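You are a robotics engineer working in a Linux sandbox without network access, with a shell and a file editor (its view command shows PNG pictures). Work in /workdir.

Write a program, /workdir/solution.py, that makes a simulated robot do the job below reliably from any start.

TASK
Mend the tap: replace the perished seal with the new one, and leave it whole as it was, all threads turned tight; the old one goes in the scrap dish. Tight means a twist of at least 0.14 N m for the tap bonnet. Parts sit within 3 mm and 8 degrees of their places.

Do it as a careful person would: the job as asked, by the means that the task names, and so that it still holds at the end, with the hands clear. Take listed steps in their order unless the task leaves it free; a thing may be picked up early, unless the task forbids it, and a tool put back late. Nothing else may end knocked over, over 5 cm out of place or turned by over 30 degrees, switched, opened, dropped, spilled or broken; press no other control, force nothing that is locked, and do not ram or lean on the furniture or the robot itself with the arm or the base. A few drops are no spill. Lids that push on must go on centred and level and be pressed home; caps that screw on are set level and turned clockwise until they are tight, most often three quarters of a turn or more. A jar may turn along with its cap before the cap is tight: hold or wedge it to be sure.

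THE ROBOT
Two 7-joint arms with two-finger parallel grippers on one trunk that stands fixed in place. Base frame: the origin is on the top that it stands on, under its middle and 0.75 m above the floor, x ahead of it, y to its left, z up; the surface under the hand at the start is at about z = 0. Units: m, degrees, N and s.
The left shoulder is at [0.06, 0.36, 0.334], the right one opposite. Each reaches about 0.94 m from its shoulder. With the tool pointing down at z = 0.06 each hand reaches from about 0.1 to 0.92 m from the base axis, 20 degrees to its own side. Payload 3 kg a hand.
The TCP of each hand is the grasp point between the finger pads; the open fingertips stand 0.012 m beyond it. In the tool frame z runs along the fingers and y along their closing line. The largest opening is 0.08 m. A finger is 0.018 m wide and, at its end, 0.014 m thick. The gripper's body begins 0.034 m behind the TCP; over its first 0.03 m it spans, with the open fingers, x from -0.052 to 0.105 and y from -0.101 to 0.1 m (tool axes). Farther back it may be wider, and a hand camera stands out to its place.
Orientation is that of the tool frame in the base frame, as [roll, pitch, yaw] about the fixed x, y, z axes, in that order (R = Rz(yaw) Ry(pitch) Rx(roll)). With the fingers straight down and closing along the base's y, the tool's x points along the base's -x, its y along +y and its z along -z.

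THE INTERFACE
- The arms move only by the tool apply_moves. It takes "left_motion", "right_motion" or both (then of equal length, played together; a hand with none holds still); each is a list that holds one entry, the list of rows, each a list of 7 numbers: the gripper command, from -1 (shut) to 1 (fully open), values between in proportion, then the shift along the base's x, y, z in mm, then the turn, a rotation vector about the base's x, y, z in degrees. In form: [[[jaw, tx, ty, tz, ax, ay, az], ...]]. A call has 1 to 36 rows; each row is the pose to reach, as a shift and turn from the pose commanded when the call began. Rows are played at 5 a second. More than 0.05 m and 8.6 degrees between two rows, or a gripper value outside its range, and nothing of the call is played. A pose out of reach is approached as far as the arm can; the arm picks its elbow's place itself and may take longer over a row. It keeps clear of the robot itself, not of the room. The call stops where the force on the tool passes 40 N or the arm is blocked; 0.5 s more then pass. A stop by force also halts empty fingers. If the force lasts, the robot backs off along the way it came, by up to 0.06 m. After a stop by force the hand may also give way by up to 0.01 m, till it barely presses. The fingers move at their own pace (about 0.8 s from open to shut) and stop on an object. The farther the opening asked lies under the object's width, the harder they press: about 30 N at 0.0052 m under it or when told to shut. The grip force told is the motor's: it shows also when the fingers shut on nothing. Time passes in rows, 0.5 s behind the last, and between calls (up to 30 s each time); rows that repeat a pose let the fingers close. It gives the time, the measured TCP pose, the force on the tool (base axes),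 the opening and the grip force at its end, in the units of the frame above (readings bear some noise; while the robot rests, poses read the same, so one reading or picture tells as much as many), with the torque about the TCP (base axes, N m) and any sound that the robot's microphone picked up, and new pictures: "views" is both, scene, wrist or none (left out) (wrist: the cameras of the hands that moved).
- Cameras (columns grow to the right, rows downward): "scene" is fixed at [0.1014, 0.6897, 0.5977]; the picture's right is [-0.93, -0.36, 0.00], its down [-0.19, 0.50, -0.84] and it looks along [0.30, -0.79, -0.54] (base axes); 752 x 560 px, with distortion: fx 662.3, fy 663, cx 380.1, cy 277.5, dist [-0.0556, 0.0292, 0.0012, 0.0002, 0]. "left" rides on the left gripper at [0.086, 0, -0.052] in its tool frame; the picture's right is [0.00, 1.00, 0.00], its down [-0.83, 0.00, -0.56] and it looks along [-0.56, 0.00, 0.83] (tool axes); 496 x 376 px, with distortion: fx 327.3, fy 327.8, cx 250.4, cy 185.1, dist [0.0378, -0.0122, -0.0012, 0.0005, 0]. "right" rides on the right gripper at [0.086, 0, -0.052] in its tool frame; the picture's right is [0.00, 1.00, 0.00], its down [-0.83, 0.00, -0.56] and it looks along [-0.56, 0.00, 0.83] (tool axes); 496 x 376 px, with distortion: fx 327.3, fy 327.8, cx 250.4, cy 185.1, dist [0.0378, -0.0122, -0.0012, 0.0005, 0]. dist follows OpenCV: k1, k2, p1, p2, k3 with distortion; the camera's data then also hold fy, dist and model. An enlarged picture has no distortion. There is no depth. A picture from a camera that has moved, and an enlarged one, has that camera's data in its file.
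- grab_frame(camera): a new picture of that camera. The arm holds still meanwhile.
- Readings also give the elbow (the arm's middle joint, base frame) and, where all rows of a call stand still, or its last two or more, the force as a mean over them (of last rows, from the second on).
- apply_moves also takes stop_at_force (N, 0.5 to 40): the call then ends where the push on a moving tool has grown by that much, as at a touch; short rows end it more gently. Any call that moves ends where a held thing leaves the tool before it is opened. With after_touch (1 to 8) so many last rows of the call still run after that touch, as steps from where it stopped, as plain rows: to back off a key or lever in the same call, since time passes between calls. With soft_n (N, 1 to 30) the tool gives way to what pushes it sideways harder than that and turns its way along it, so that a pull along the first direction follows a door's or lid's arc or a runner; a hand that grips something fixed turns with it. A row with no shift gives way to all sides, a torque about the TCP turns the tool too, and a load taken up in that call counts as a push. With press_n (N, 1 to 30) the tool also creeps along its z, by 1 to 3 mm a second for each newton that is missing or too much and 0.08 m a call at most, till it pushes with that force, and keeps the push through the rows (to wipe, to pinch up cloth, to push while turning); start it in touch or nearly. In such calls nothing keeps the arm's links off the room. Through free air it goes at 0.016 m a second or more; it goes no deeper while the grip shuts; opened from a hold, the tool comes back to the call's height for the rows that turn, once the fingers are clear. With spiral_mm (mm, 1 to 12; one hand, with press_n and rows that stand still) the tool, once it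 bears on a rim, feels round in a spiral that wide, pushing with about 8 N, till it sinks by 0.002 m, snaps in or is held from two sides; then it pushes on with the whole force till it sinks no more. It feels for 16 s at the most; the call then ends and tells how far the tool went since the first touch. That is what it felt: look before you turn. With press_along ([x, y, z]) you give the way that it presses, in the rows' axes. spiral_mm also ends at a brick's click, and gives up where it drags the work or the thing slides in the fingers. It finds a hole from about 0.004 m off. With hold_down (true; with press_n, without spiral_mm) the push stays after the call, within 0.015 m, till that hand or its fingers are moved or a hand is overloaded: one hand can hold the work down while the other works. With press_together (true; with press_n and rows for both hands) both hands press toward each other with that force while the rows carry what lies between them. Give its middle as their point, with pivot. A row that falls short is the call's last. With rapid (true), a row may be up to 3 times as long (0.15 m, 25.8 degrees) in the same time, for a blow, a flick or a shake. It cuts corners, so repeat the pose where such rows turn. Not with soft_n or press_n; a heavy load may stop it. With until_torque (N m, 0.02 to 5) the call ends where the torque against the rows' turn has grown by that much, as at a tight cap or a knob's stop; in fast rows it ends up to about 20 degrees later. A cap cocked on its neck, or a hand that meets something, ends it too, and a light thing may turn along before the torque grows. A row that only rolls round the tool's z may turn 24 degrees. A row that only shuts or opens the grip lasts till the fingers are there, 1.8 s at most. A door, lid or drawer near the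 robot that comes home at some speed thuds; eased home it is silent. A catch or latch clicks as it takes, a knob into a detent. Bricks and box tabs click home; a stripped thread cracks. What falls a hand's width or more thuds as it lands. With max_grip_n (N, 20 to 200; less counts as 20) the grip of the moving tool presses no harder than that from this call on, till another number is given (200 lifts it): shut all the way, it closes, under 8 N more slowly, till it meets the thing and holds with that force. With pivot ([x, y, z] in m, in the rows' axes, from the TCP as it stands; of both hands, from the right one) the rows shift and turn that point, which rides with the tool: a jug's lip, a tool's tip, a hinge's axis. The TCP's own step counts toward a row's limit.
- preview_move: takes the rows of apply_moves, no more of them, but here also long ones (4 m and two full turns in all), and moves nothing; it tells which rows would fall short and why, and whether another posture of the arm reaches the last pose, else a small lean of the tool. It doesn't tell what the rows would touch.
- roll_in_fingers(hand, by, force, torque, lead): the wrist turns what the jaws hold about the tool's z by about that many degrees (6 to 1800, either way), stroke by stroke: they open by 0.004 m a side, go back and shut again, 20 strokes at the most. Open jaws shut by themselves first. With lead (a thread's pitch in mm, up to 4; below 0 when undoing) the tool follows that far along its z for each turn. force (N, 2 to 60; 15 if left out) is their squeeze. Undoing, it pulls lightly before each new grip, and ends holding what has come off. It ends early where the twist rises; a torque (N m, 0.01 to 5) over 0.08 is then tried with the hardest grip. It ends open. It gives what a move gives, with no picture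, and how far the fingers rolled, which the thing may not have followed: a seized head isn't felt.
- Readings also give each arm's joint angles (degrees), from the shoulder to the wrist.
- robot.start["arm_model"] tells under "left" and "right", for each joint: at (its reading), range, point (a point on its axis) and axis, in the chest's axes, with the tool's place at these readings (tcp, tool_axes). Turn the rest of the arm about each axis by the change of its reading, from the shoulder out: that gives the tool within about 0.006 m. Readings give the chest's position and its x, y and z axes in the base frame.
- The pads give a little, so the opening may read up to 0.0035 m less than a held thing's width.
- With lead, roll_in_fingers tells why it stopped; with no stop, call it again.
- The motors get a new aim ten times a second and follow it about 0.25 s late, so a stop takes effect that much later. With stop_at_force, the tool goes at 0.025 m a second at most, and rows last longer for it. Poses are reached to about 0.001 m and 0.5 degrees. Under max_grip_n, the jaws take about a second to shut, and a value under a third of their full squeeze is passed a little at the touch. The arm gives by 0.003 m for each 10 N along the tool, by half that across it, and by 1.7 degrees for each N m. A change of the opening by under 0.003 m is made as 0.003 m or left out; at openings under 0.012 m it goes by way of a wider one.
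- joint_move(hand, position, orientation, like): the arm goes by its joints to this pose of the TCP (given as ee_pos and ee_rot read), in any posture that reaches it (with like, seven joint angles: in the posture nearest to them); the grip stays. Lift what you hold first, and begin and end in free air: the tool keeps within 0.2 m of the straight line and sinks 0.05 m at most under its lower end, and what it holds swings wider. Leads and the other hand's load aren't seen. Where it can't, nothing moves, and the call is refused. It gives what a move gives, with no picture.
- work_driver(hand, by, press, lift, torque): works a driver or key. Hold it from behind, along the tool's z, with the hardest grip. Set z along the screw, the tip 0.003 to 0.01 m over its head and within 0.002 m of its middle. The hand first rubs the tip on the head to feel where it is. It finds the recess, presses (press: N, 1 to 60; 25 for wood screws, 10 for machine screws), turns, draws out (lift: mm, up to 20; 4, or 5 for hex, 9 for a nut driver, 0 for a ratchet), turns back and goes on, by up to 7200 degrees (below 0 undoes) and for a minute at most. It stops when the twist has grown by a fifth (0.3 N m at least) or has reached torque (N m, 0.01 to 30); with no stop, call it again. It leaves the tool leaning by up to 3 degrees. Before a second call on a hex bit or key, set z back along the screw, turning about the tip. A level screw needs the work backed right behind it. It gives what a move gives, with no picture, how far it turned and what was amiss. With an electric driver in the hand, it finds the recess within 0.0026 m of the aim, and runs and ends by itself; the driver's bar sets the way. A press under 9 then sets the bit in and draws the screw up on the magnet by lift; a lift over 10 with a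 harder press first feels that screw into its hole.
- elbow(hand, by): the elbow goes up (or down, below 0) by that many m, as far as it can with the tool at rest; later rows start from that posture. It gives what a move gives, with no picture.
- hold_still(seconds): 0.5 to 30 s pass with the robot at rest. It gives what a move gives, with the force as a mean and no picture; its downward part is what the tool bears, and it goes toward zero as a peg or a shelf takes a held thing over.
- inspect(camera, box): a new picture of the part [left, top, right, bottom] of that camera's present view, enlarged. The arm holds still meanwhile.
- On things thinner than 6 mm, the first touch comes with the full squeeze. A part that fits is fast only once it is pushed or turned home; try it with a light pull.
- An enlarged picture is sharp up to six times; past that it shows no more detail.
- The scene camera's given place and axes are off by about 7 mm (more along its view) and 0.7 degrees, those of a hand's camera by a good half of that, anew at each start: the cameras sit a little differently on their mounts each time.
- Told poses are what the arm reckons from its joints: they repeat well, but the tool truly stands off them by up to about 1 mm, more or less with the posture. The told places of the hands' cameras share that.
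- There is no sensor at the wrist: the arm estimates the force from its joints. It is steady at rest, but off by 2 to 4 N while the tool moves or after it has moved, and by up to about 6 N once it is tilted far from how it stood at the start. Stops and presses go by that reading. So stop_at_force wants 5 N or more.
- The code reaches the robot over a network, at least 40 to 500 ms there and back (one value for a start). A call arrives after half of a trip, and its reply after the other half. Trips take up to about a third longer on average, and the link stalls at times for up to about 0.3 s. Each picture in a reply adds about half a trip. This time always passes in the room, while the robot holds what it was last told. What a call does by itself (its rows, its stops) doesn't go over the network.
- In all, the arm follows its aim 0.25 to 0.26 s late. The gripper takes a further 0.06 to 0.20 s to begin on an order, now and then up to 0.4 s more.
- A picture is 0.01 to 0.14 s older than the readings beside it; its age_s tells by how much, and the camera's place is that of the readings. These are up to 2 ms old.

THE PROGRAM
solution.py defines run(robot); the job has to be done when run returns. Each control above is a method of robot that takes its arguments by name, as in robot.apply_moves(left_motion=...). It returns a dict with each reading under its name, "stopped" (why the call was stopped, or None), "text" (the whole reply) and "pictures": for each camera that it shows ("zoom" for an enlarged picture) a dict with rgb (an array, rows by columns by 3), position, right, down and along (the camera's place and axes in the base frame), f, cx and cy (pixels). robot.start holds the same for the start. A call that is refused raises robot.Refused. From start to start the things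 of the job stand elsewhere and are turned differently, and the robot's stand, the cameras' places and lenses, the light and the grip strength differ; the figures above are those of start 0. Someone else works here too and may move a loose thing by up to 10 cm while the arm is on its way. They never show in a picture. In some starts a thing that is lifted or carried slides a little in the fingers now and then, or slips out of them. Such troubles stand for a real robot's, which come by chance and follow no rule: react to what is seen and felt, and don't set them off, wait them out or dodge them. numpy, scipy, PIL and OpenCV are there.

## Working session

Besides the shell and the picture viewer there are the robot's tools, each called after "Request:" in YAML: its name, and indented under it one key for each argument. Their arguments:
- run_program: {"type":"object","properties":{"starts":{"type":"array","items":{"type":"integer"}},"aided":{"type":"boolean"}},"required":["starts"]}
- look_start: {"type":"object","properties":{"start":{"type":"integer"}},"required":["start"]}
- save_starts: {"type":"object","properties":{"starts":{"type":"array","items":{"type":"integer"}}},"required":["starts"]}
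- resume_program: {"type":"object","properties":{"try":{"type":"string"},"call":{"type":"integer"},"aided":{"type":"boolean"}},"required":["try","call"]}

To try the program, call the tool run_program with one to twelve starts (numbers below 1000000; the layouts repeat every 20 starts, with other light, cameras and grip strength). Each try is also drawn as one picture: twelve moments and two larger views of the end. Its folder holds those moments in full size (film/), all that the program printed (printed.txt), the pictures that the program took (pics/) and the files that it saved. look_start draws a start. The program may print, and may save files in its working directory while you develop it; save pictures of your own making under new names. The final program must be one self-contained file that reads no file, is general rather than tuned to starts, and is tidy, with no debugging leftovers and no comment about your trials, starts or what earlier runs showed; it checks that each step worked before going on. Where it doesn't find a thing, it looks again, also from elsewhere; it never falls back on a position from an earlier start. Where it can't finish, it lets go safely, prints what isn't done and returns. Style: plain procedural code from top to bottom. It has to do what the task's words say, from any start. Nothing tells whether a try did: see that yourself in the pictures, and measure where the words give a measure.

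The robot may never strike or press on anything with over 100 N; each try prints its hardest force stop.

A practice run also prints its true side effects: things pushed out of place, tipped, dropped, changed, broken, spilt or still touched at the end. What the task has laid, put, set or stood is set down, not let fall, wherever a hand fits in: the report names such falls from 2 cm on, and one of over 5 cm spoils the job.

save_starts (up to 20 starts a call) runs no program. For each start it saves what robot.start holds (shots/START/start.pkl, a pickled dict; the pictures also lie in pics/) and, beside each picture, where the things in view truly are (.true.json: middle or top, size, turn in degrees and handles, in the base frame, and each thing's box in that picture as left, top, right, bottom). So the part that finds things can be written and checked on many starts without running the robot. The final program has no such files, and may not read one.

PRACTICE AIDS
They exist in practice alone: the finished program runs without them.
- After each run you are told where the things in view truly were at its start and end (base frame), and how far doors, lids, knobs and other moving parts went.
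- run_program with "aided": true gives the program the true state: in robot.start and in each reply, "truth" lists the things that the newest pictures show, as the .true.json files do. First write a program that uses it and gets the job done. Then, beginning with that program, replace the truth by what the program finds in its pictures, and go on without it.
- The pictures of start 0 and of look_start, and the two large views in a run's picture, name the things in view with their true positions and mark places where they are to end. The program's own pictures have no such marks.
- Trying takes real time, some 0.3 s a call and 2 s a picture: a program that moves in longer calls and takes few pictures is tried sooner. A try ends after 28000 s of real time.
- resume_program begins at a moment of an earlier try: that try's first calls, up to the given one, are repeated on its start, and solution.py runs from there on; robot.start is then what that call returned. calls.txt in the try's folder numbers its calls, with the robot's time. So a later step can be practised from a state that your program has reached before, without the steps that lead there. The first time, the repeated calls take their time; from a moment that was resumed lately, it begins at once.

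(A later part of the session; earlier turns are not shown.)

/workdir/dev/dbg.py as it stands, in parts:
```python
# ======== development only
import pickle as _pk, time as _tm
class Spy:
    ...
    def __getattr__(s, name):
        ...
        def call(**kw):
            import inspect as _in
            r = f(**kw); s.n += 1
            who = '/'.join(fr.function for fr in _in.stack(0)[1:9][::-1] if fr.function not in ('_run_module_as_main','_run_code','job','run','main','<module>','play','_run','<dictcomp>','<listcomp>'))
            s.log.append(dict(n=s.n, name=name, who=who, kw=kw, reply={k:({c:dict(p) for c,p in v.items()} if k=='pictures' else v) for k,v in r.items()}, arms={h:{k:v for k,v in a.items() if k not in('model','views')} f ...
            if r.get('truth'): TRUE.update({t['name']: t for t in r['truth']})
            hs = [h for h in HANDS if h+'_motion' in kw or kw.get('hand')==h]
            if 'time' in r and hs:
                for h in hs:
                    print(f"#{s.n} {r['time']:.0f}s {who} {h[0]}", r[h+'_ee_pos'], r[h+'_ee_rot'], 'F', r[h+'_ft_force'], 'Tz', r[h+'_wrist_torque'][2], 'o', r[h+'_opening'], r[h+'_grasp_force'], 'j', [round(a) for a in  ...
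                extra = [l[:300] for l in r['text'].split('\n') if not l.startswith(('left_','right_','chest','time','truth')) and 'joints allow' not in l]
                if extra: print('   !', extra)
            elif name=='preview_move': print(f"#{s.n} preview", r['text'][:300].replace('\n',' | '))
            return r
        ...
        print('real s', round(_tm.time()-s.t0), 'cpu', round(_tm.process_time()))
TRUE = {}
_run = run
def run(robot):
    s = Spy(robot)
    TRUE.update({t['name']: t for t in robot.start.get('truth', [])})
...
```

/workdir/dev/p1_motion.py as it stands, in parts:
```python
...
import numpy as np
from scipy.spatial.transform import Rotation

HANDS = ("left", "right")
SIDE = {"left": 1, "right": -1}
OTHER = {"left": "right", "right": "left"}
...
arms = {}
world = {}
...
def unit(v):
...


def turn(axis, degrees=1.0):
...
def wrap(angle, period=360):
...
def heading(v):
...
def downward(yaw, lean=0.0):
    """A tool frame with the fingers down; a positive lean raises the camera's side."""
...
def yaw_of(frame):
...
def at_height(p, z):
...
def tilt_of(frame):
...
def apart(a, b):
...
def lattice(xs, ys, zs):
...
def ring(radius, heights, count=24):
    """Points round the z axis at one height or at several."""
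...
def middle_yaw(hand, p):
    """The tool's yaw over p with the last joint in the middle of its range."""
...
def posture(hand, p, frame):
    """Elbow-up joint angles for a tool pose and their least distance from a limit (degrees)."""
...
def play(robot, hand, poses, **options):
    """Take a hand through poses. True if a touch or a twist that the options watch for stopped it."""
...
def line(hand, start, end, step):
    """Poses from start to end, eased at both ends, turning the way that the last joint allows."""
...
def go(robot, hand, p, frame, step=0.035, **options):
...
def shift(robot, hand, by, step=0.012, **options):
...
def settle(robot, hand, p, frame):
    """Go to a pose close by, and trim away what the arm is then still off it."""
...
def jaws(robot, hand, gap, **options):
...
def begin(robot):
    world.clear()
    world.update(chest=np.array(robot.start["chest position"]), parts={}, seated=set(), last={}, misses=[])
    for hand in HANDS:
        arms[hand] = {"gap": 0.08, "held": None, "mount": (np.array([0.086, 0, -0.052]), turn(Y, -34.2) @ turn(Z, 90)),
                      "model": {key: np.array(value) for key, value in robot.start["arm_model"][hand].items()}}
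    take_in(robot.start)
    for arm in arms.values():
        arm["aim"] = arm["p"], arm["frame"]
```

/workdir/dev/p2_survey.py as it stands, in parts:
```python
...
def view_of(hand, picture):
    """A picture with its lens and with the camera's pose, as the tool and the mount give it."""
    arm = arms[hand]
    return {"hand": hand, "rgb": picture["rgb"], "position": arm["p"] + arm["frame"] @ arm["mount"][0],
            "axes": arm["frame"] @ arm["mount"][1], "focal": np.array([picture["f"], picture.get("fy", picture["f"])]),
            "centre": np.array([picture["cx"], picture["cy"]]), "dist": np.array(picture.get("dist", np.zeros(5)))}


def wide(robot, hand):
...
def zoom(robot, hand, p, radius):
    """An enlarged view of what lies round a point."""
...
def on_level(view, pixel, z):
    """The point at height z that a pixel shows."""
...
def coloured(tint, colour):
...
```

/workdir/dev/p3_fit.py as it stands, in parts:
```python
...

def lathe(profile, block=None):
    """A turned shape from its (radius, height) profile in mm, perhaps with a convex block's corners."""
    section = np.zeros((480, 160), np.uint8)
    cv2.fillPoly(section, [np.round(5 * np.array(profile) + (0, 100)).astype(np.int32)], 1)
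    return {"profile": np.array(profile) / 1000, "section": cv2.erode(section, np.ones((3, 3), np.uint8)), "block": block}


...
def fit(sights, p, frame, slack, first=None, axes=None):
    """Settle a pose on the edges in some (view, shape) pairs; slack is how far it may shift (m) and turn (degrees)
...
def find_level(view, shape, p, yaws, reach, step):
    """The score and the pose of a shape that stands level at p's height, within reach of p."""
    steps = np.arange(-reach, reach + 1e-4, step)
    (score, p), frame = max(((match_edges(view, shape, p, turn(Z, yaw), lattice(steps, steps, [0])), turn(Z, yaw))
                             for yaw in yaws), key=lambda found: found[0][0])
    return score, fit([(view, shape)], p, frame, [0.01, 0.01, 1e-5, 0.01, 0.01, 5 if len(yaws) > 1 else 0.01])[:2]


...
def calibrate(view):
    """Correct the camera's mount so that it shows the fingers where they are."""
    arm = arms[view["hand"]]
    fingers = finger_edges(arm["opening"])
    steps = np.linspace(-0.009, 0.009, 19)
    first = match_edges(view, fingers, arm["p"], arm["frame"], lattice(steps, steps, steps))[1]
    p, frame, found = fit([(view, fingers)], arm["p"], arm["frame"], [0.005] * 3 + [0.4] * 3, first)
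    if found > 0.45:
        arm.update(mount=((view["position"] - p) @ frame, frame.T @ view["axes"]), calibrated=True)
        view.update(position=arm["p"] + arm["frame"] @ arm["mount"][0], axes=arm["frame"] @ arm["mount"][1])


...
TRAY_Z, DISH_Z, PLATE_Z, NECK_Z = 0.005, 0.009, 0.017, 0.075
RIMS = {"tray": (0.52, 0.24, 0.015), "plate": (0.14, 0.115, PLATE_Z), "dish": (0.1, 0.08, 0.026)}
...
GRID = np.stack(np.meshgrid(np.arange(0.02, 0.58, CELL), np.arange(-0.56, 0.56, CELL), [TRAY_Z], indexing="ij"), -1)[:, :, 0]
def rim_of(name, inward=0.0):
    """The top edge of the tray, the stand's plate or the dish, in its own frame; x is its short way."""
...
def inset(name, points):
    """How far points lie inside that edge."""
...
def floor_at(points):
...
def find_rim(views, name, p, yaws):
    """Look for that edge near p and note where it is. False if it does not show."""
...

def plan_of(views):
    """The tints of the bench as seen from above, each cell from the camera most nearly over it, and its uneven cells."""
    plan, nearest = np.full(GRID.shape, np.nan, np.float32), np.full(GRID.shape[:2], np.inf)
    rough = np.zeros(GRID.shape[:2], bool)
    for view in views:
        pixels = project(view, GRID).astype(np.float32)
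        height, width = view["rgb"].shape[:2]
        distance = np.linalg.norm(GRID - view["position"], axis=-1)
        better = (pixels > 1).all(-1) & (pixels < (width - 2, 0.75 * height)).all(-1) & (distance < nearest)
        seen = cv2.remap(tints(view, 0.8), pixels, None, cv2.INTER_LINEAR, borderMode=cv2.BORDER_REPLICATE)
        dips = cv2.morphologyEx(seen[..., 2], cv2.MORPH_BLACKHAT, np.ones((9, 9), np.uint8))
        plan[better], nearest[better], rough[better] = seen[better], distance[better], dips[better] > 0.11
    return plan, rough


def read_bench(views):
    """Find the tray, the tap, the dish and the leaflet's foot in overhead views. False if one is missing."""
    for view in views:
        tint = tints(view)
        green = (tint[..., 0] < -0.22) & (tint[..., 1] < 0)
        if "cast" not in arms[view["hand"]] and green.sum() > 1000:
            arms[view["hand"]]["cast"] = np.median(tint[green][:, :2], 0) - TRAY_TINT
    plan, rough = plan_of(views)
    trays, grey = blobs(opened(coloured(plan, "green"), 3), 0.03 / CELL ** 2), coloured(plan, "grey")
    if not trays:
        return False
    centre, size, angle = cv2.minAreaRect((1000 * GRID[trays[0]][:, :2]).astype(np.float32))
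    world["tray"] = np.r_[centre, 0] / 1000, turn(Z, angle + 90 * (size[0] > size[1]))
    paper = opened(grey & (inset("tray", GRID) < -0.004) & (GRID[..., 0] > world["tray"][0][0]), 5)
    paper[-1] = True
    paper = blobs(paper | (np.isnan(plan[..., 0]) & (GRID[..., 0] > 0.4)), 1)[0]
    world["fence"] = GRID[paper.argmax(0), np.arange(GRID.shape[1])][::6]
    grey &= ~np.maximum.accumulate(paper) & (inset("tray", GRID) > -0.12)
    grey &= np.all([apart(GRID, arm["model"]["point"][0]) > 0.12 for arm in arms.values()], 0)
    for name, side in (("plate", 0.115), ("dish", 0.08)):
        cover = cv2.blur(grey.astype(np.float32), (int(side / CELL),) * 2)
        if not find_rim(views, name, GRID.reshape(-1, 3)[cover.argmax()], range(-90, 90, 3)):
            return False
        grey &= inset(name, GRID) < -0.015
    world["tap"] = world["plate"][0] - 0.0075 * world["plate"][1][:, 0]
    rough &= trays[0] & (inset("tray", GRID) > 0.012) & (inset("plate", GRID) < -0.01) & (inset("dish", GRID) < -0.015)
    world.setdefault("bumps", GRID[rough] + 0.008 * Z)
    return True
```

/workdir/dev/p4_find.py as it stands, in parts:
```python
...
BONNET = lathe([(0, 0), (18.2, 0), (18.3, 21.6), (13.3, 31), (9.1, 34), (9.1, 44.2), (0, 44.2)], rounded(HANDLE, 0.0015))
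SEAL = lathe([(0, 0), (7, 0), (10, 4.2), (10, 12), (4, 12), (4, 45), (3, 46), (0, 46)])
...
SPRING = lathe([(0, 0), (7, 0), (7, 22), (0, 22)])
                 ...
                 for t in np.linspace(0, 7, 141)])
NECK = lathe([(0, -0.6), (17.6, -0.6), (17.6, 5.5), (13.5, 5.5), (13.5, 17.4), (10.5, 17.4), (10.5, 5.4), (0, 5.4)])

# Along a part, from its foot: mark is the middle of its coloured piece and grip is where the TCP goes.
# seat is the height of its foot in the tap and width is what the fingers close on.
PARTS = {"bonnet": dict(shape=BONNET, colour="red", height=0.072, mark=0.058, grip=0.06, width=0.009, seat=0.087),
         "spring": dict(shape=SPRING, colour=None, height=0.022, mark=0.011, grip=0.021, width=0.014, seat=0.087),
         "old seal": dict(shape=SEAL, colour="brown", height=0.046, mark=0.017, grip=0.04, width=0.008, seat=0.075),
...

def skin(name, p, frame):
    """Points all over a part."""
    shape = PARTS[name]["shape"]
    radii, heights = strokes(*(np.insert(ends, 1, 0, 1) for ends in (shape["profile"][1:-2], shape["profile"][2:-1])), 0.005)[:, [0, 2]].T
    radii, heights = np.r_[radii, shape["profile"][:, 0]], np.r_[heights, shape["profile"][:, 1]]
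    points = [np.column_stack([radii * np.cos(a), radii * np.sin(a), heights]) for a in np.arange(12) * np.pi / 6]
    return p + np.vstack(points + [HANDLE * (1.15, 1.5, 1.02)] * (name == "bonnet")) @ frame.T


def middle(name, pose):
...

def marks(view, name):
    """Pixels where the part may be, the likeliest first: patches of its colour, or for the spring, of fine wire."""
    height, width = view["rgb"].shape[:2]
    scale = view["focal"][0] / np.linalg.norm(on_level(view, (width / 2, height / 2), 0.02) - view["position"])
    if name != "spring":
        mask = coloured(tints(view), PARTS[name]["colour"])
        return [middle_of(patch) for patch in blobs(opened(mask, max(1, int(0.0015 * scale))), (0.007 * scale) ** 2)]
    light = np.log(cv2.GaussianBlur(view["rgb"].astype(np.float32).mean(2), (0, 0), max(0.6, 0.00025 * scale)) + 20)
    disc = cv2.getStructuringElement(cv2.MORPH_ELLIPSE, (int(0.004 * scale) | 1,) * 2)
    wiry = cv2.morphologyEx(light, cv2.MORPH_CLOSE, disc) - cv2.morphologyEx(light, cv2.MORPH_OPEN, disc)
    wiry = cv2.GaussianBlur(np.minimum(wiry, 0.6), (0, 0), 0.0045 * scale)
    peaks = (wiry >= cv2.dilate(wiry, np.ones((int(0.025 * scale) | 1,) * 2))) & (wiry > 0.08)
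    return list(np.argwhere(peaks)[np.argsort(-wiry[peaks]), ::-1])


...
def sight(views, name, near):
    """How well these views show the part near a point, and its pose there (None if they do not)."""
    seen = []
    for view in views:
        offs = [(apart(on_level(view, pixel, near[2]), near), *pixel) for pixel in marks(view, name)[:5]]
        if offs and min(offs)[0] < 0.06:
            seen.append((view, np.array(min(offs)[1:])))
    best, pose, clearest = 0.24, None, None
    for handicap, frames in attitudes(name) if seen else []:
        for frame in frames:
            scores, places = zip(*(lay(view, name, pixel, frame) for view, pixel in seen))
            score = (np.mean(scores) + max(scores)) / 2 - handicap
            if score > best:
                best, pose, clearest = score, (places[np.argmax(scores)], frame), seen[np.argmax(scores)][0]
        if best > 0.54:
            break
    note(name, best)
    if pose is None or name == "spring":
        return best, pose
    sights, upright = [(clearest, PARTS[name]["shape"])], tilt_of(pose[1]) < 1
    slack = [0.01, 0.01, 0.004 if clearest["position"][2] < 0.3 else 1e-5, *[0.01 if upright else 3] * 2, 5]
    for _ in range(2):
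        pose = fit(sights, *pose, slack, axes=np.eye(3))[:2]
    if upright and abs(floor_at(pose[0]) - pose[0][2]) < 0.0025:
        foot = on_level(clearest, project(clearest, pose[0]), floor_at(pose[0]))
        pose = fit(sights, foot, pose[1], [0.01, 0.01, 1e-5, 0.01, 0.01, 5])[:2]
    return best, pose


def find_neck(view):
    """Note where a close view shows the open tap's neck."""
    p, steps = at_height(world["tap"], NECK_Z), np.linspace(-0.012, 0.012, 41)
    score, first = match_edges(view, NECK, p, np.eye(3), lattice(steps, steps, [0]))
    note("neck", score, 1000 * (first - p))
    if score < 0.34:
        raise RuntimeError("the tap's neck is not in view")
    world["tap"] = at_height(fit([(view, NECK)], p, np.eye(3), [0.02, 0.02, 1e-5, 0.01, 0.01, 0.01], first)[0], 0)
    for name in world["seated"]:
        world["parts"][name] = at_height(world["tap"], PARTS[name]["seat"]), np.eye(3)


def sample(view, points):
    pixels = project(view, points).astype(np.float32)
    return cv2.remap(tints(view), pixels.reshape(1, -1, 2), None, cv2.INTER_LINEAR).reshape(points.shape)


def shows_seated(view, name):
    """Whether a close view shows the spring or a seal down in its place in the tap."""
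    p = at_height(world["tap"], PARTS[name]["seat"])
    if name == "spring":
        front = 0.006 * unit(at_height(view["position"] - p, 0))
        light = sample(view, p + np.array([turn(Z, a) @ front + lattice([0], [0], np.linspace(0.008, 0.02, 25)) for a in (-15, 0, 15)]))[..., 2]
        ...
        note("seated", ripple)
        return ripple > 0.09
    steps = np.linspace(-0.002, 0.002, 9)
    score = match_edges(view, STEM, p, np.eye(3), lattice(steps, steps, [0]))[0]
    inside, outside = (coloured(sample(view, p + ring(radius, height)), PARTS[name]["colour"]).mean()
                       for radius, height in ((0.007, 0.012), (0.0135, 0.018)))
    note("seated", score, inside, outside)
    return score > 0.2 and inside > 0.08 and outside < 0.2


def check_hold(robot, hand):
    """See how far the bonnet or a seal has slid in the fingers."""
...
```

```bash
cd /workdir/dev && python - <<'E'
s=open('p1_motion.py').read()
s=s.replace("from scipy.spatial.transform","from scipy.spatial import cKDTree\nfrom scipy.spatial.transform")
s=s.replace('''    world.update(chest=np.array(robot.start["chest position"]), parts={}, seated=set(), last={}, misses=[])
''','''    unseen = 9 * X, np.eye(3)
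    world.update(chest=np.array(robot.start["chest position"]), tray=unseen, plate=unseen, dish=unseen, tap=unseen[0],
                 fence=np.zeros((0, 3)), bumps=np.zeros((0, 3)), parts={}, seated=set(), last={}, misses=[], balked=[],
                 surveys=0, hand="left")
''')
open('p1_motion.py','w').write(s)

s=open('p2_survey.py').read()
s=s.replace('''    return {"hand": hand, "rgb": picture["rgb"], "position": arm["p"] + arm["frame"] @ arm["mount"][0],
            "axes": arm["frame"] @ arm["mount"][1], "focal": np.array([picture["f"], picture.get("fy", picture["f"])]),
            "centre": np.array([picture["cx"], picture["cy"]]), "dist": np.array(picture.get("dist", np.zeros(5)))}
''','''    view = {"hand": hand, "tool": (arm["p"], arm["frame"]), "rgb": picture["rgb"], "dist": np.array(picture.get("dist", np.zeros(5))),
            "focal": np.array([picture["f"], picture.get("fy", picture["f"])]), "centre": np.array([picture["cx"], picture["cy"]])}
    mount(view, *arm["mount"])
    return view


def mount(view, place, axes):
    """Take it that the view's camera sits on its tool at this place and with these axes."""
    p, frame = view["tool"]
    arms[view["hand"]]["mount"] = place, axes
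    view.update(position=p + frame @ place, axes=frame @ axes)
''')
open('p2_survey.py','w').write(s)

s=open('p3_fit.py').read()
s=s.replace('''def lathe(profile, block=None):
    """A turned shape from its (radius, height) profile in mm, perhaps with a convex block's corners."""
    section = np.zeros((480, 160), np.uint8)
    cv2.fillPoly(section, [np.round(5 * np.array(profile) + (0, 100)).astype(np.int32)], 1)''','''def lathe(profile, block=None, core=()):
    """A turned shape from its (radius, height) profile in mm, perhaps with a convex block's corners
    or with a core that hides edges but has none."""
    section = np.zeros((480, 160), np.uint8)
    cv2.fillPoly(section, [np.round(5 * np.array([*profile, *core]) + (0, 100)).astype(np.int32)], 1)''')
s=s.replace('''        arm.update(mount=((view["position"] - p) @ frame, frame.T @ view["axes"]), calibrated=True)
        view.update(position=arm["p"] + arm["frame"] @ arm["mount"][0], axes=arm["frame"] @ arm["mount"][1])
''','''        arm["calibrated"] = True
        mount(view, (view["position"] - p) @ frame, frame.T @ view["axes"])


def true_up(view, shape, p, frame):
    """Swing the camera's mount about the fingers till a far view shows a shape where it was found from close by."""
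    score, (seen, _) = find_level(view, shape, p, [heading(frame[:, 0])], 0.012, 0.001)
    if score > 0.38:
        swing = turn(np.degrees(np.cross(*(unit((q - view["tool"][0]) @ view["tool"][1]) for q in (seen, p)))))
        mount(view, *(swing @ old for old in arms[view["hand"]]["mount"]))
''')
s=s.replace('''    return score, fit([(view, shape)], p, frame, [0.01, 0.01, 1e-5, 0.01, 0.01, 5 if len(yaws) > 1 else 0.01])[:2]
''','''    for _ in range(2):
        p, frame, _ = fit([(view, shape)], p, frame, [0.01, 0.01, 1e-5, 0.01, 0.01, 5 if len(yaws) > 1 else 0.01])
    return score, (p, frame)
''')
s=s.replace('''    world["tap"] = world["plate"][0] - 0.0075 * world["plate"][1][:, 0]
''','''    tap = world["plate"][0] - 0.0075 * world["plate"][1][:, 0]
    set_tap(tap if apart(tap, world["tap"]) > 0.012 else world["tap"])
''')
s=s.replace('''    world.setdefault("bumps", GRID[rough] + 0.008 * Z)
''','''    if not world["last"]:
        world["bumps"] = GRID[rough] + 0.008 * Z
''')
s=s.replace('''def plan_of(views):''','''def set_tap(p):
    """Note where the tap's axis is; its stand and the parts in it go with it."""
    frame = world["plate"][1]
    world.update(tap=at_height(p, 0), plate=(at_height(p, 0) + 0.0075 * frame[:, 0], frame))
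    for name in world["seated"]:
        world["parts"][name] = at_height(p, PARTS[name]["seat"]), np.eye(3)


def plan_of(views):''')
open('p3_fit.py','w').write(s)

s=open('p4_find.py').read()
s=s.replace("(10.5, 17.4), (10.5, 5.4), (0, 5.4)])","(10.5, 17.4), (10.5, 11)],\n             core=[(7.5, 11), (7.5, 40), (0, 40)])")
a=s.index('def find_neck'); b=s.index('def sample')
s=s[:a]+'''def find_tap(view):
    """Note where a close view shows the tap, by its bonnet or, when that is off, by its neck."""
    whole = "bonnet" in world["seated"]
    if whole:
        score, pose = find_level(view, BONNET, at_height(world["tap"], PARTS["bonnet"]["seat"]), range(0, 180, 10), 0.016, 0.0008)
    else:
        score, pose = find_level(view, NECK, at_height(world["tap"], NECK_Z), [0], 0.014, 0.0005)
    note("tap", score, 1000 * (pose[0] - world["tap"])[:2])
    if score < 0.36:
        raise RuntimeError("the tap is not where it was")
    set_tap(pose[0])
    if whole:
        world["parts"]["bonnet"] = pose


'''+s[b:]
s=s.replace("return ripple > 0.09","return ripple > 0.125")
s=s.replace('''    inside, outside = (coloured(sample(view, p + ring(radius, height)), PARTS[name]["colour"]).mean()
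                       for radius, height in ((0.007, 0.012), (0.0135, 0.018)))
    note("seated", score, inside, outside)
    return score > 0.2 and inside > 0.08 and outside < 0.2''','''    stem, head, rim = (coloured(sample(view, p + ring(radius, height)), PARTS[name]["colour"]).mean()
                       for radius, height in ((0.002, 0.043), (0.008, 0.012), (0.0135, 0.018)))
    note("seated", score, stem, head, rim)
    return score > 0.2 and stem + head > 0.08 and rim < 0.22''')
s=s.replace('''width=0.009, seat=0.087),
         "spring"''','''width=0.009, seat=0.081),
         "spring"''')
a=s.index('# Along a part'); b=s.index('def skin')
s=s[:a]+'''# Along a part, from its foot: mark is the middle of its coloured piece, grip is where the TCP goes when it stands
# and holds are where it may go when it lies. seat is the height of its foot in the tap.
PARTS = {"bonnet": dict(shape=BONNET, colour="red", height=0.072, mark=0.058, grip=0.06, holds=(0.024, 0.06), seat=0.081),
         "spring": dict(shape=SPRING, colour=None, height=0.022, mark=0.011, grip=0.021, holds=(0.018,), seat=0.087),
         "old seal": dict(shape=SEAL, colour="brown", height=0.046, mark=0.017, grip=0.04, holds=(0.008, 0.033), seat=NECK_Z),
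         "new seal": dict(shape=SEAL, colour="blue", height=0.046, mark=0.007, grip=0.04, holds=(0.033, 0.008), seat=NECK_Z)}


'''+s[b:]
s=s.replace('''def marks(view, name):''','''def on_tap(pose):
    return apart(pose[0], world["tap"]) < 0.025 and pose[0][2] > 0.06


def marks(view, name):''')
open('p4_find.py','w').write(s)
E
cat > p5_plan.py <<'E'


# ---------------------------------------------------------------- planning

# The fingertips, the fingers, the gripper's body (two), its camera (two) and the wrist as boxes in the tool frame:
# x from and to, half of y (the fingers' grows with the opening), z from and to, and the room that each should have.
BOXES = np.array([(-9, 9, 14, -10, 12, 5), (-11, 11, 25, -34, -10, 6),
                  (-23, 23, 101, -46, -34, 14), (-52, 35, 101, -110, -45, 14),
                  (30, 89, 23, -110, -43, 14), (30, 106, 23, -110, -57, 14), (-65, 65, 65, -300, -100, 30)]) / 1000
TAP = np.vstack([lattice([0.044, 0.05], np.linspace(-0.033, 0.033, 10), np.linspace(0.021, 0.093, 10)),
                 ring(0.008, np.linspace(0.02, 0.075, 9), 8) @ turn(Y, 90).T + 0.068 * Z, ring(0.007, [0.034, 0.042], 8),
                 ring(0.013, [0.05, 0.093], 12), ring(0.018, [0.057, 0.069, 0.081], 16)])
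POLE = np.vstack([ring(0.05, np.linspace(0, 0.6, 21), 12), ring(0.05, [0.05, 0.08, 0.11], 12) + 0.05 * X])
SHOULDER = np.vstack([ring(0.11, np.linspace(0, 0.21, 8)), ring(0.15, np.linspace(0.24, 0.45, 8))])
TOO_HARD = 25


def rest(hand):
    return np.array([0.42, SIDE[hand] * 0.47, 0.42]), downward(0)


def handiest(p):
    return max(HANDS, key=lambda hand: posture(hand, at_height(p, 0.1), downward(middle_yaw(hand, p)))[1])


def obstacles(but=None):
    """Points on all that stands about, but for one part."""
    points = [POLE, world["tap"] + TAP @ world["plate"][1].T, world["bumps"][::2]]
    points += [SHOULDER + arm["model"]["point"][0] for arm in arms.values()]
    points += [world[name][0] + rim_of(name, inward)[:, :3] @ world[name][1].T for name in RIMS for inward in (0, 0.004)]
    points += [world["fence"] + (0.5 * z, 0, z) for z in np.linspace(0, 0.265, 14)]
    return np.vstack(points + [skin(name, *pose) for name, pose in world["parts"].items() if name != but])


def bounds(gap):
    half = BOXES[:, 2] + gap / 2 * (np.arange(len(BOXES)) < 2)
    return np.column_stack([BOXES[:, 0], -half, BOXES[:, 3]]), np.column_stack([BOXES[:, 1], half, BOXES[:, 4]])


def clearances(points, p, frame, gap):
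    """How near the points come to each of the gripper's boxes."""
    low, high = bounds(gap)
    local = (points - p) @ frame
    local = local[(np.abs(local[:, :2]) < 0.16).all(1) & (local[:, 2] < 0.04), None]
    gaps = np.maximum(low - local, local - high)
    return (np.linalg.norm(np.maximum(gaps, 0), axis=-1) + np.minimum(gaps.max(-1), 0)).min(0, initial=0.1)


def pinch(shares):
    """The cost of having only these shares of the room that one should have."""
    return np.sum(10 * np.maximum(1 - shares, 0) ** 3 + 0.2 * np.maximum(1 - shares / 3, 0))


def strain(hand, points, p, frame, gap, spare=0.0):
    """How hard a pose is: near 0 with room all round and the joints far from their limits, 10 where something touches."""
    low, high = bounds(gap)
    corners = p + (low[:, None] + (high - low)[:, None] * lattice([0, 1], [0, 1], [0, 1])) @ frame.T
    over_floor = (corners[..., 2] - floor_at(corners)).min(1) + 0.003
    cost = pinch((np.minimum(clearances(points, p, frame, gap), over_floor) - spare) / BOXES[:, 5])
    return cost + (pinch(posture(hand, p, frame)[1] / 20) if cost < TOO_HARD else 0)


def carried(held, p, frame):
    return p + frame @ held["p"], frame @ held["frame"]


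def route(hand, end):
    """Poses that take a hand and its load to a pose: straight if that is clear, else over the top or by way of the middle."""
    arm, points = arms[hand], obstacles()
    start, tree, best = arm["aim"], cKDTree(points), (np.inf, None)

    def cost(pose):
        load = skin(arm["held"]["name"], *carried(arm["held"], *pose)) if arm["held"] else pose[0]
        return strain(hand, points, *pose, max(arm["gap"], arm["opening"]), 0.012) + pinch(np.min(tree.query(load)[0]) / 0.025)

    top, enough = max(start[0][2], end[0][2]), max(cost(start), cost(end)) + 0.4
    for via in ([], [(np.array([0.35, 0, 0.27]), downward(-SIDE[hand] * 30))]):
        for z in (0, 0.24) if via else (0, min(top, 0.24), min(top + 0.04, 0.28), 0.24):
            stops = [start, (at_height(start[0], max(start[0][2], z)), start[1]), *via, (at_height(end[0], max(end[0][2], z)), end[1]), end]
            poses = [pose for a, b in zip(stops, stops[1:]) for pose in line(hand, a, b, 0.025 if arm["held"] else 0.04)]
            best = min(best, (max(map(cost, poses)), poses), key=lambda way: way[0])
            if best[0] < enough:
                return best[1]
    return best[1]


def grasp_of(name, pose, p, frame, kind, cost):
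    """A grasp at this tool pose, with the opening that it needs and how the part then sits in the tool."""
    points = skin(name, *pose)
    local = (points - p) @ frame
    between = local[(np.abs(local[:, 0]) < 0.011) & (local[:, 2] < 0.013), 1]
    p = p + frame[:, 1] * (between.max() + between.min()) / 2
    cost += pinch(clearances(points, p, frame, 0)[2:] / 0.003) + pinch((0.08 - np.ptp(between)) / 0.012)
    return {"name": name, "pose": (p, frame), "p": (pose[0] - p) @ frame, "frame": frame.T @ pose[1], "kind": kind, "cost": cost,
            "width": np.ptp(between), "gap": min(np.ptp(between) + 0.016, 0.08)}


def grasps(name):
    """The ways to take a part. The kinds: straight from above, slanting, across a lying part, and loose for just moving it."""
    part, (foot, frame) = PARTS[name], world["parts"][name]
    if tilt_of(frame) < 45:
        for lean in [0] if on_tap((foot, frame)) else [0, 20, -20, 40]:
            for spin in range(0, 360, 180 if name == "bonnet" else 15):
                yield grasp_of(name, (foot, frame), foot + part["grip"] * frame[:, 2], frame @ downward(spin, lean),
                               ("slanting" if lean else "straight", lean), abs(lean) / 100)
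        return
    for foot, frame in [(foot, frame)] + [(foot + part["height"] * frame[:, 2], frame @ turn(X, 180))] * (name == "spring"):
        for spin in range(0, 360, 15):
            for lean in (48, 40, 20, 0, -25, -33) if spin % 180 == 0 else (45, 25, 0, -25):
                tool = downward(heading(frame[:, 2]) + spin, lean)
                for rank, along in enumerate([*part["holds"], part["height"] / 2] if spin % 180 == 0 else [part["height"] / 2]):
                    p = foot + along * frame[:, 2]
                    p[2] = max(p[2], floor_at(p) + 0.0015 - 0.012 * tool[2, 2] + 0.009 * abs(tool[2, 0]))
                    kind = ("across", lean, spin, along) if spin % 180 == 0 else ("loose", lean)
                    yield grasp_of(name, (foot, frame), p, tool, kind,
                                   0.7 * rank + abs(lean) / 100 + 2 * (spin % 180 > 0) + 3 * abs(np.sin(np.radians(2 * spin))))


def free_spots(points, hands):
    """A few clear places on the tray that these hands reach, each with its cost."""
    cells = GRID[::6, ::6].reshape(-1, 3)
    cells = cells[(inset("tray", cells) > 0.03) & (floor_at(cells) == TRAY_Z)]
    low, tall = (cKDTree(points[points[:, 2] > z, :2]).query(cells[:, :2])[0] for z in (0, 0.035))
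    reach = np.min([apart(cells, arms[hand]["model"]["point"][0]) for hand in hands], 0)
    costs = 4 * np.maximum(1 - np.array([low / 0.045, tall / 0.12, (reach - 0.26) / 0.1]), 0).sum(0) + 3 * apart(cells, world["tap"])
    spots = []
    for _ in range(6):
        spots.append((cells[costs.argmin()], costs.min()))
        costs = costs + 10 * (apart(cells, spots[-1][0]) < 0.045)
    return spots


def balked(hand, p, frame):
    """A cost for poses like those that have already failed."""
    return 3 * sum(hand == who and np.linalg.norm(p - q) < 0.02 and np.linalg.norm(frame - f) < 0.6 for who, q, f in world["balked"])


def placing(hand, held, points, spots, attitude):
    """The cost and the tool pose of the easiest way to set a held part on one of the spots, tilted as this frame is."""
    name, tree, best = held["name"], cKDTree(points), (np.inf, None)
    centre = at_height(middle(name, (0, attitude)), skin(name, 0, attitude)[:, 2].min())
    for spot, base in spots:
        for yaw in range(0, 360, 15):
            foot, frame = spot - turn(Z, yaw) @ centre, turn(Z, yaw) @ attitude
            tool = frame @ held["frame"].T
            p = foot - tool @ held["p"]
            cost = base + balked(hand, p, tool) + abs(wrap(yaw_of(tool) - yaw_of(held["pose"][1]))) / 1000
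            if cost < best[0]:
                cost += strain(hand, points, p, tool, held["gap"]) + pinch(posture(hand, p - 0.05 * tool[:, 2], tool)[1] / 15)
            if cost < best[0] and not on_tap((foot, frame)):
                cost += pinch(tree.query(skin(name, foot, frame))[0].min() / 0.01)
            if cost < best[0] and tilt_of(frame) > 45 and name != "old seal":
                cost += min(strain(hand, points, spot + 0.018 * Z, downward(heading(frame[:, 2]), 48), 0.04), 6)
            best = min(best, (cost, (p, tool)), key=lambda option: option[0])
    return best


def destination(hand, held, goal, points, limit=np.inf):
    """Where a hand had best take a part that is to reach a goal: the cost, the tool pose and the name of that place."""
    name, kind, attitude = held["name"], held["kind"][0], held["pose"][1] @ held["frame"]
    upright, tilt = kind in ("straight", "slanting"), tilt_of(attitude)
    level = np.eye(3) if upright else attitude
    spots = free_spots(points, {hand, handiest(world["dish"][0] if goal == "dish" else world["tap"])})
    ways = [(0 if goal == "tray" else 5 if upright else 11, "tray", spots, level)]
    if goal == "tap" and kind == "straight" and (name != "bonnet" or hand == handiest(world["tap"])):
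        ways.append((0, "tap", [(at_height(world["tap"], PARTS[name]["seat"] + 0.02), 0)], level))
    if goal == "tap" and kind == "across":
        ways += [(4 + left / 8, "tray", spots, turn(unit(np.cross(attitude[:, 2], Z)), tilt - left) @ attitude) for left in (6, 14)]
    if goal == "dish":
        p, frame = world["dish"]
        ways.append((0, "dish", [(at_height(p + y * frame[:, 1], DISH_Z), 30 * abs(y)) for y in (0, -0.022, 0.022)], level))
    best = (limit, None, None)
    for extra, place, where, frame in sorted(ways, key=lambda way: way[0]):
        if extra < best[0] and tilt_of(-frame @ held["frame"].T) < 60:
            cost, pose = placing(hand, held, points, where, frame)
            best = min(best, (cost + extra, pose, place), key=lambda option: option[0])
    return best


def plan(name, goal):
    """The hand and the grasp for the easiest next move that brings a part nearer to its goal."""
    points, options = obstacles(name), {}
    in_tap = on_tap(world["parts"][name])
    for grasp in grasps(name):
        for hand in [handiest(world["tap"])] if in_tap and name == "bonnet" else HANDS:
            p, frame = grasp["pose"]
            cost = grasp["cost"] + balked(hand, p, frame) + 0.6 * (hand != world["hand"])
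            cost += abs(wrap(yaw_of(frame) - yaw_of(arms[hand]["frame"]))) / 1000
            so_far = options.get((hand, grasp["kind"]), [TOO_HARD])[0]
            for lift in (0.02 * in_tap, 0.05):
                cost += strain(hand, points, p - lift * frame[:, 2], frame, grasp["gap"]) if cost < so_far else 0
            if cost < so_far:
                options[hand, grasp["kind"]] = cost, hand, grasp
    best = (TOO_HARD + 10, None, None)
    for cost, hand, grasp in sorted(options.values(), key=lambda option: option[0]):
        further, pose, place = destination(hand, grasp, goal, points, best[0] - cost)
        if pose is not None:
            best = cost + further, hand, grasp
            chosen = hand, grasp["kind"], cost, further, place
    if best[1] is None:
        raise RuntimeError(f"no hand fits round the {name}")
    note("plan", *chosen)
    return best[1:]


def viewpoint(hand, target, yaw):
    """A pose over a point, turned near this yaw if that is easy, from which the hand's camera has it in plain view."""
    points, best = obstacles(), (np.inf, None)
    tree = cKDTree(world["tap"] + TAP @ world["plate"][1].T)
    for rise in (0.07, 0.1, 0.13):
        for swing in range(-180, 180, 15):
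            p, frame = target + rise * Z, downward(yaw + swing)
            ray = np.linspace(target, p + frame @ arms[hand]["mount"][0], 20)[3:]
            cost = 20 * rise + abs(swing) / 300 + 0.3 * pinch(tree.query(ray)[0].min() / 0.025) * (target[2] < 0.08)
            if cost < best[0]:
                cost += strain(hand, points, p, frame, arms[hand]["gap"], 0.008) + balked(hand, p, frame)
            best = min(best, (cost, (p, frame)), key=lambda option: option[0])
    return best[1]
E
cat > p6_job.py <<'E'


# ---------------------------------------------------------------- looking round

def park(robot, hand):
    if np.linalg.norm(arms[hand]["p"] - rest(hand)[0]) > 0.02:
        play(robot, hand, route(hand, rest(hand)))


def travel(robot, hand, p, frame):
    """Get the other hand out of the way and take this one to a pose."""
    park(robot, OTHER[hand])
    world.update(hand=hand, trying=(hand, p, frame))
    play(robot, hand, route(hand, (p, frame)))


def survey(robot):
    """Look down on the bench with both hands, from another place each time. Returns the two views."""
    for _ in range(3):
        x, y = ((0.375, 0.17), (0.45, 0.2), (0.33, 0.22))[world["surveys"] % 3]
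        world["surveys"] += 1
        for hand in (world["hand"], OTHER[world["hand"]]):
            arms[hand]["gap"] = 0.08
            play(robot, hand, route(hand, (np.array([x, SIDE[hand] * y, 0.53]), downward(0, 30))))
        views = [wide(robot, hand) for hand in HANDS]
        for view in views:
            if "calibrated" not in arms[view["hand"]]:
                calibrate(view)
        if read_bench(views):
            return views
    raise RuntimeError("the tray, the tap or the dish is not to be seen")


def look_at(robot, hand, name, yaw):
    """Go over a part and see just how it stands."""
    for _ in range(3):
        centre = middle(name, world["parts"][name])
        arms[hand]["gap"] = 0.06
        travel(robot, hand, *viewpoint(hand, centre, yaw))
        view = zoom(robot, hand, centre, 0.035 + PARTS[name]["height"] / 4)
        if name in world["seated"]:
            find_tap(view)
            if name == "bonnet" or shows_seated(view, name):
                return
            world["seated"].remove(name)
        pose = sight([view], name, centre)[1]
        if pose is None:
            world["misses"].append((name, centre))
            raise RuntimeError(f"the {name} is not where it was")
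        world["parts"][name] = pose
        if np.linalg.norm(middle(name, pose) - centre) < 0.012:
            return


def candidates(robot, views, name):
    """Places on the bench where the overhead views hint at a part, those near its last place first."""
    last = world["last"].get(name, world["tap"])
    tiles = world["tray"][0] + lattice([-0.08, 0.08], [-0.22, 0, 0.22], [0]) @ world["tray"][1].T
    tiles = [at_height(last, 0), *tiles[np.argsort(apart(tiles, last))]]
    tried = []
    for tile in [None] * (name != "spring") + tiles:
        for view in views:
            view = view if tile is None else zoom(robot, view["hand"], tile, 0.11)
            places = [on_level(view, pixel, 0.02) for pixel in marks(view, name)]
            for p in [p for p in places if inset("tray", p) > -0.16 and p[0] < np.interp(p[1], *world["fence"].T[1::-1])][:5]:
                if all(apart(p, q) > 0.02 for q in tried):
                    tried.append(p)
                    yield p


def seek(robot, name):
    """Find a part whose place is not known: in the tap if it was last right over that, else anywhere on the bench."""
    last = world["last"].get(name)
    if name != "bonnet" and last is not None and apart(last, world["tap"]) < 0.05:
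        hand, centre = handiest(world["tap"]), at_height(world["tap"], 0.098)
        arms[hand]["gap"] = 0.06
        travel(robot, hand, *viewpoint(hand, centre, yaw_of(arms[hand]["frame"])))
        view = zoom(robot, hand, centre, 0.045)
        find_tap(view)
        if shows_seated(view, name):
            world["seated"].add(name)
            set_tap(world["tap"])
            return
    best = (0, None)
    for count, p in enumerate(candidates(robot, survey(robot), name)):
        score, pose = sight([zoom(robot, hand, p, 0.06) for hand in HANDS], name, p)
        if pose is not None:
            score -= 0.08 * sum(who == name and apart(q, middle(name, pose)) < 0.02 for who, q in world["misses"])
            best = max(best, (score, pose), key=lambda found: found[0])
        if best[0] > (0.4 if name == "spring" else 0.33) - 0.005 * count:
            break
    if best[1] is None:
        raise RuntimeError(f"the {name} is not to be seen")
    world["parts"][name] = best[1]


def get_bearings(robot):
    """Find the bench's things and the tap's handle, and true up the cameras on the bonnet."""
    for hand in HANDS:
        shift(robot, hand, max(0.33 - arms[hand]["p"][2], 0) * Z, 0.03)
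    views = survey(robot)
    world["seated"] = {"bonnet", "spring", "old seal"}
    set_tap(world["tap"])
    look_at(robot, handiest(world["tap"]), "bonnet", 0)
    pose = world["parts"]["bonnet"]
    for view in views:
        true_up(view, BONNET, *pose)
    read_bench(views)
    world["parts"]["bonnet"] = pose
    world.update(handle=heading(pose[1][:, 0]), wound=THREAD)
    for p in candidates(robot, views, "new seal"):
        world["parts"]["new seal"] = at_height(p, floor_at(p)), np.eye(3)
        break


# ---------------------------------------------------------------- the bonnet's thread

THREAD, LEAD = 1080, 0.002


def wrist_angle(hand):
    return wrap(yaw_of(arms[hand]["frame"]) - middle_yaw(hand, world["tap"]))


def roll(robot, hand, by, lead=0.0, pace=20, **options):
    p, frame = arms[hand]["aim"]
    angles = np.linspace(0, by, int(abs(by) / pace) + 2)[1:]
    play(robot, hand, [(p + lead * angle / 360 * Z, turn(Z, angle) @ frame) for angle in angles], **options)


def wind(robot, hand, by, **options):
    """Turn the gripped bonnet clockwise along its thread, and count how far it went."""
    before = wrist_angle(hand)
    roll(robot, hand, -by, LEAD, **options)
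    world["wound"] += before - wrist_angle(hand)


def regrip(robot, hand, by, force):
    """Let go of the handle, turn the hand and take the handle again."""
    arm, bonnet = arms[hand], PARTS["bonnet"]
    frame = downward(yaw_of(arm["frame"]) + by)
    z = bonnet["seat"] + bonnet["grip"] + LEAD * np.clip(THREAD - world["wound"], 0, THREAD) / 360
    jaws(robot, hand, 0.036)
    roll(robot, hand, by)
    settle(robot, hand, at_height(world["tap"], z), frame)
    jaws(robot, hand, 0, soft_n=4, max_grip_n=force)
    if not 0.006 < arm["opening"] < 0.012:
        raise RuntimeError("the fingers are not on the handle")


def holds_fast(robot, hand):
    """Try the gripped bonnet with a light pull."""
    pose = arms[hand]["aim"]
    fast = shift(robot, hand, 0.005 * Z, 0.0015, stop_at_force=7)
    if fast:
        go(robot, hand, *pose)
    return fast


def unscrew(robot, hand):
    for _ in range(14):
        if world["wound"] < -15 and not holds_fast(robot, hand):
            return
        if wrist_angle(hand) > 70:
            regrip(robot, hand, -180, 40)
        wind(robot, hand, -min(90 - wrist_angle(hand), world["wound"] + 25 if world["wound"] > -15 else 180))
    raise RuntimeError("the bonnet does not come off")


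def screw_down(robot, hand):
    """Press the bonnet onto its thread and turn it till the twist pries at the fingers, which then is well over 0.14 N m."""
    arm = arms[hand]
    world["wound"] = 0
    while world["wound"] < 200:
        wind(robot, hand, wrist_angle(hand) + 90, pace=15, press_n=6)
        regrip(robot, hand, 180, 20)
    if not holds_fast(robot, hand):
        world["wound"] = 0
        shift(robot, hand, -0.005 * Z, 0.002)
        raise RuntimeError("the bonnet's thread did not catch")
    width, twists = arm["opening"], [arm["torque"][2]]
    while world["wound"] < THREAD + 400:
        left = THREAD - world["wound"]
        if wrist_angle(hand) < (-80 if left > 40 else -135):
            regrip(robot, hand, 180, 20)
        if left > 30:
            wind(robot, hand, min(wrist_angle(hand) + 90, left - 20), until_torque=0.4)
        else:
            wind(robot, hand, 4)
        note("wound", world["wound"], arm["opening"] - width, arm["torque"][2] - np.median(twists))
        if arm["opening"] > width + 0.0008 and arm["torque"][2] > np.median(twists) + 0.2 or arm["opening"] > width + 0.003:
            break
        twists.append(arm["torque"][2])
    if not -60 < world["wound"] - THREAD < 400:
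        raise RuntimeError("the bonnet did not come tight at the end of its thread")


# ---------------------------------------------------------------- moving the parts

def pick(robot, hand, grasp):
    arm, name, (p, frame) = arms[hand], grasp["name"], grasp["pose"]
    in_tap = on_tap(world["parts"][name])
    arm["gap"] = grasp["gap"]
    travel(robot, hand, p - 0.045 * frame[:, 2], frame)
    world["trying"] = hand, p, frame
    settle(robot, hand, p - 0.03 * frame[:, 2], frame)
    shift(robot, hand, 0.03 * frame[:, 2], 0.003, stop_at_force=8)
    if np.linalg.norm(arm["p"] - p) > 0.003:
        raise RuntimeError(f"the fingers met something on their way to the {name}")
    jaws(robot, hand, 0, max_grip_n=40, **({"soft_n": 4} if in_tap else {}))
    least = 0.004 if grasp["kind"][0] == "loose" else 0.75 * grasp["width"] - 0.0015
    if not least < arm["opening"] < grasp["width"] + 0.003:
        world["misses"].append((name, p))
        raise RuntimeError(f"the fingers did not close on the {name}")
    world["seated"].discard(name)
    if in_tap and name == "bonnet":
        unscrew(robot, hand)
    del world["parts"][name]
    arm["held"] = {**grasp, "pose": (arm["p"], arm["frame"])}
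    shift(robot, hand, -0.06 * frame[:, 2])


def release(robot, hand):
    """Open the fingers and draw back."""
    arm = arms[hand]
    arm["held"] = None
    jaws(robot, hand, max(arm["gap"], arm["opening"] + 0.016 * (arm["gap"] == 0)))
    shift(robot, hand, -0.045 * arm["frame"][:, 2])


def set_down(robot, hand, p, frame):
    """Lower the held part to this tool pose, till it touches, and let go."""
    arm, held = arms[hand], arms[hand]["held"]
    world["trying"] = hand, p, frame
    if not go(robot, hand, p + 0.012 * Z, frame, 0.005, stop_at_force=8):
        go(robot, hand, p - 0.003 * Z, frame, 0.0015, stop_at_force=5)
    note("set", 1000 * (arm["p"] - p))
    if arm["p"][2] > p[2] + 0.012:
        raise RuntimeError(f"something is in the way of the {held['name']}")
    world["parts"][held["name"]] = carried(held, p, frame)
    release(robot, hand)


def insert(robot, hand):
    """Lower the held part into the tap; where it meets a rim too early, lift it and try a little to the side."""
    arm, held = arms[hand], arms[hand]["held"]
    name, hover = held["name"], arm["aim"]
    home, rim, leeway = {"new seal": (NECK_Z, 0.093, 0.005), "spring": (0.087, 0.121, 0.008), "bonnet": (0.087, 0.093, 0.003)}[name]
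    for off in ((0, 0), (2, 0), (-2, 0), (4, 0), (-4, 0), (0, 2), (0, -2), (6, 0), (-6, 0)):
        if name != "spring" or off == (0, 0):
            go(robot, hand, *hover, 0.012)
            find_tap(zoom(robot, hand, at_height(world["tap"], 0.09), 0.04))
            check_hold(robot, hand)
        upright = turn(Z, heading(hover[1] @ held["frame"][:, 0]))
        frame = upright @ held["frame"].T
        p = world["tap"] - frame @ (held["p"] - np.r_[off, 0] / 1000)
        settle(robot, hand, p + max(rim + 0.012, 0.128 * (name == "bonnet")) * Z, frame)
        if not shift(robot, hand, (p[2] + rim + 0.007 - arm["p"][2]) * Z, 0.004, stop_at_force=8):
            shift(robot, hand, (p[2] + home - 0.003 - arm["p"][2]) * Z, 0.0018, stop_at_force=7)
        note("insert", off, 1000 * (arm["p"] - p - home * Z))
        if arm["p"][2] - p[2] < home + leeway:
            return
        shift(robot, hand, (hover[0][2] - arm["p"][2]) * Z)
    raise RuntimeError(f"the {name} does not go into the tap")


def put(robot, hand, goal):
    """Take the held part to its goal, or to a spot on the tray from which it can go on."""
    held = arms[hand]["held"]
    name = held["name"]
    for _ in range(4):
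        _, (p, frame), place = destination(hand, held, goal, obstacles())
        if place == "tap" and name == "bonnet":
            centre = middle_yaw(hand, p) + 40
            frame = downward(centre + wrap(world["handle"] - centre, 180))
        travel(robot, hand, p + 0.045 * Z, frame)
        if place == "tap":
            insert(robot, hand)
            arms[hand]["held"], world["last"][name] = None, p
            if name == "bonnet":
                screw_down(robot, hand)
            world["seated"].add(name)
            set_tap(world["tap"])
            return release(robot, hand)
        view, before = wide(robot, hand), world["dish"]
        if place == "dish" and not find_rim([view], "dish", before[0], heading(before[1][:, 0]) + np.arange(-9, 10, 3)):
            raise RuntimeError("the dish is not where it was")
        patch = at_height(middle(name, carried(held, p, frame)), 0) + np.vstack([ring(r, TRAY_Z) for r in (0.005, 0.012, 0.02)])
        green = coloured(sample(view, patch), "green").mean()
        note("spot", green, apart(world["dish"][0], before[0]))
        if place == "tray" and held["kind"][0] == "straight" and green < 0.7:
            world["bumps"] = np.vstack([world["bumps"], patch + 0.04 * Z])
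        elif apart(world["dish"][0], before[0]) < 0.008:
            return set_down(robot, hand, p, frame)
    raise RuntimeError(f"there is no clear place for the {name}")


def let_go(robot):
    """After a trouble, set down what the working hand still holds and get it clear."""
    hand = world["hand"]
    for _ in range(3):
        try:
            if arms[hand]["held"]:
                shift(robot, hand, 0.04 * Z)
                put(robot, hand, "tray")
            elif arms[hand]["p"][2] < 0.16:
                release(robot, hand)
            return
        except (RuntimeError, robot.Refused) as trouble:
            print("Trouble:", trouble)
            world["balked"].append(world["trying"])


def is_at(name, goal):
    pose = world["parts"][name]
    if goal == "dish":
        return inset("dish", skin(name, *pose)).min() > 0
    return name in world["seated"] if goal == "tap" else not on_tap(pose)


def bring(robot, name, goal):
    """Bring a part to the tray, the dish or the tap, in as many moves as that takes. False if it did not get there."""
    for _ in range(12):
        try:
            if name not in world["parts"]:
                seek(robot, name)
            if is_at(name, goal):
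                return True
            hand, grasp = plan(name, goal)
            look_at(robot, hand, name, yaw_of(grasp["pose"][1]))
            hand, grasp = plan(name, goal)
            pick(robot, hand, grasp)
            put(robot, hand, goal)
            look_at(robot, hand, name, yaw_of(arms[hand]["frame"]))
        except (RuntimeError, robot.Refused) as trouble:
            print("Trouble:", trouble)
            world["balked"].append(world["trying"])
            let_go(robot)
            world["seated"].discard(name)
            if name in world["parts"]:
                world["last"][name] = middle(name, world["parts"].pop(name))
    return False


def run(robot):
    steps = [("bonnet", "tray", "take the bonnet off"), ("spring", "tray", "take the spring out"),
             ("old seal", "dish", "put the perished seal in the scrap dish"), ("new seal", "tap", "fit the new seal"),
             ("spring", "tap", "put the spring back"), ("bonnet", "tap", "screw the bonnet on tight")]
    begin(robot)
    try:
        get_bearings(robot)
        while steps and bring(robot, *steps[0][:2]):
            steps.pop(0)
        for hand in (world["hand"], OTHER[world["hand"]]):
            park(robot, hand)
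    except (RuntimeError, robot.Refused) as trouble:
        print("Trouble:", trouble)
    print("Not done: " + "; ".join(step[2] for step in steps) if steps else "The tap is mended.")
E
python - <<'E'
s=open('/workdir/dev/dbg.py').read()
s=s.replace("TRUE = {}\n",'''TRUE = {}
def note(*a):
    print('   n', *[np.round(x, 4 if np.abs(x).max() < 0.05 else 2) if isinstance(x, (float, np.floating, np.ndarray)) else x for x in a])
''')
s=s.replace("if not l.startswith(('left_','right_','chest','time','truth'))","if not l.startswith(('left_','right_','chest','time','truth','head pan'))")
s=s.replace("arms={h:{k:v for k,v in a.items() if k not in('model','views')} for h,a in arms.items()}))","arms=_cp.deepcopy({h:{k:v for k,v in a.items() if k not in('model','views')} for h,a in arms.items()}), world=_cp.deepcopy(world) if r.get('pictures') else None))")
s=s.replace("import pickle as _pk, time as _tm","import pickle as _pk, time as _tm, copy as _cp")
s=s.replace("            elif name=='preview_move'","            elif r.get('pictures'): print(f'#{s.n} {who} {name}', kw.get('camera'))\n            elif name=='preview_move'")
open('/workdir/dev/dbg.py','w').write(s)
E
cat > /workdir/build.sh <<'E'
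cd /workdir && cat dev/p[1-6]_*.py dev/dbg.py $1 > solution.py && python -m py_compile solution.py
E
sh /workdir/build.sh; wc -l /workdir/solution.py
```

```text
1325 /workdir/solution.py
```

```bash
cd /workdir && wc -l dev/p*.py dev/dbg.py
```

```text
  187 dev/p1_motion.py
   83 dev/p2_survey.py
  238 dev/p3_fit.py
  195 dev/p4_find.py
  218 dev/p5_plan.py
  358 dev/p6_job.py
   46 dev/dbg.py
 1325 total
```

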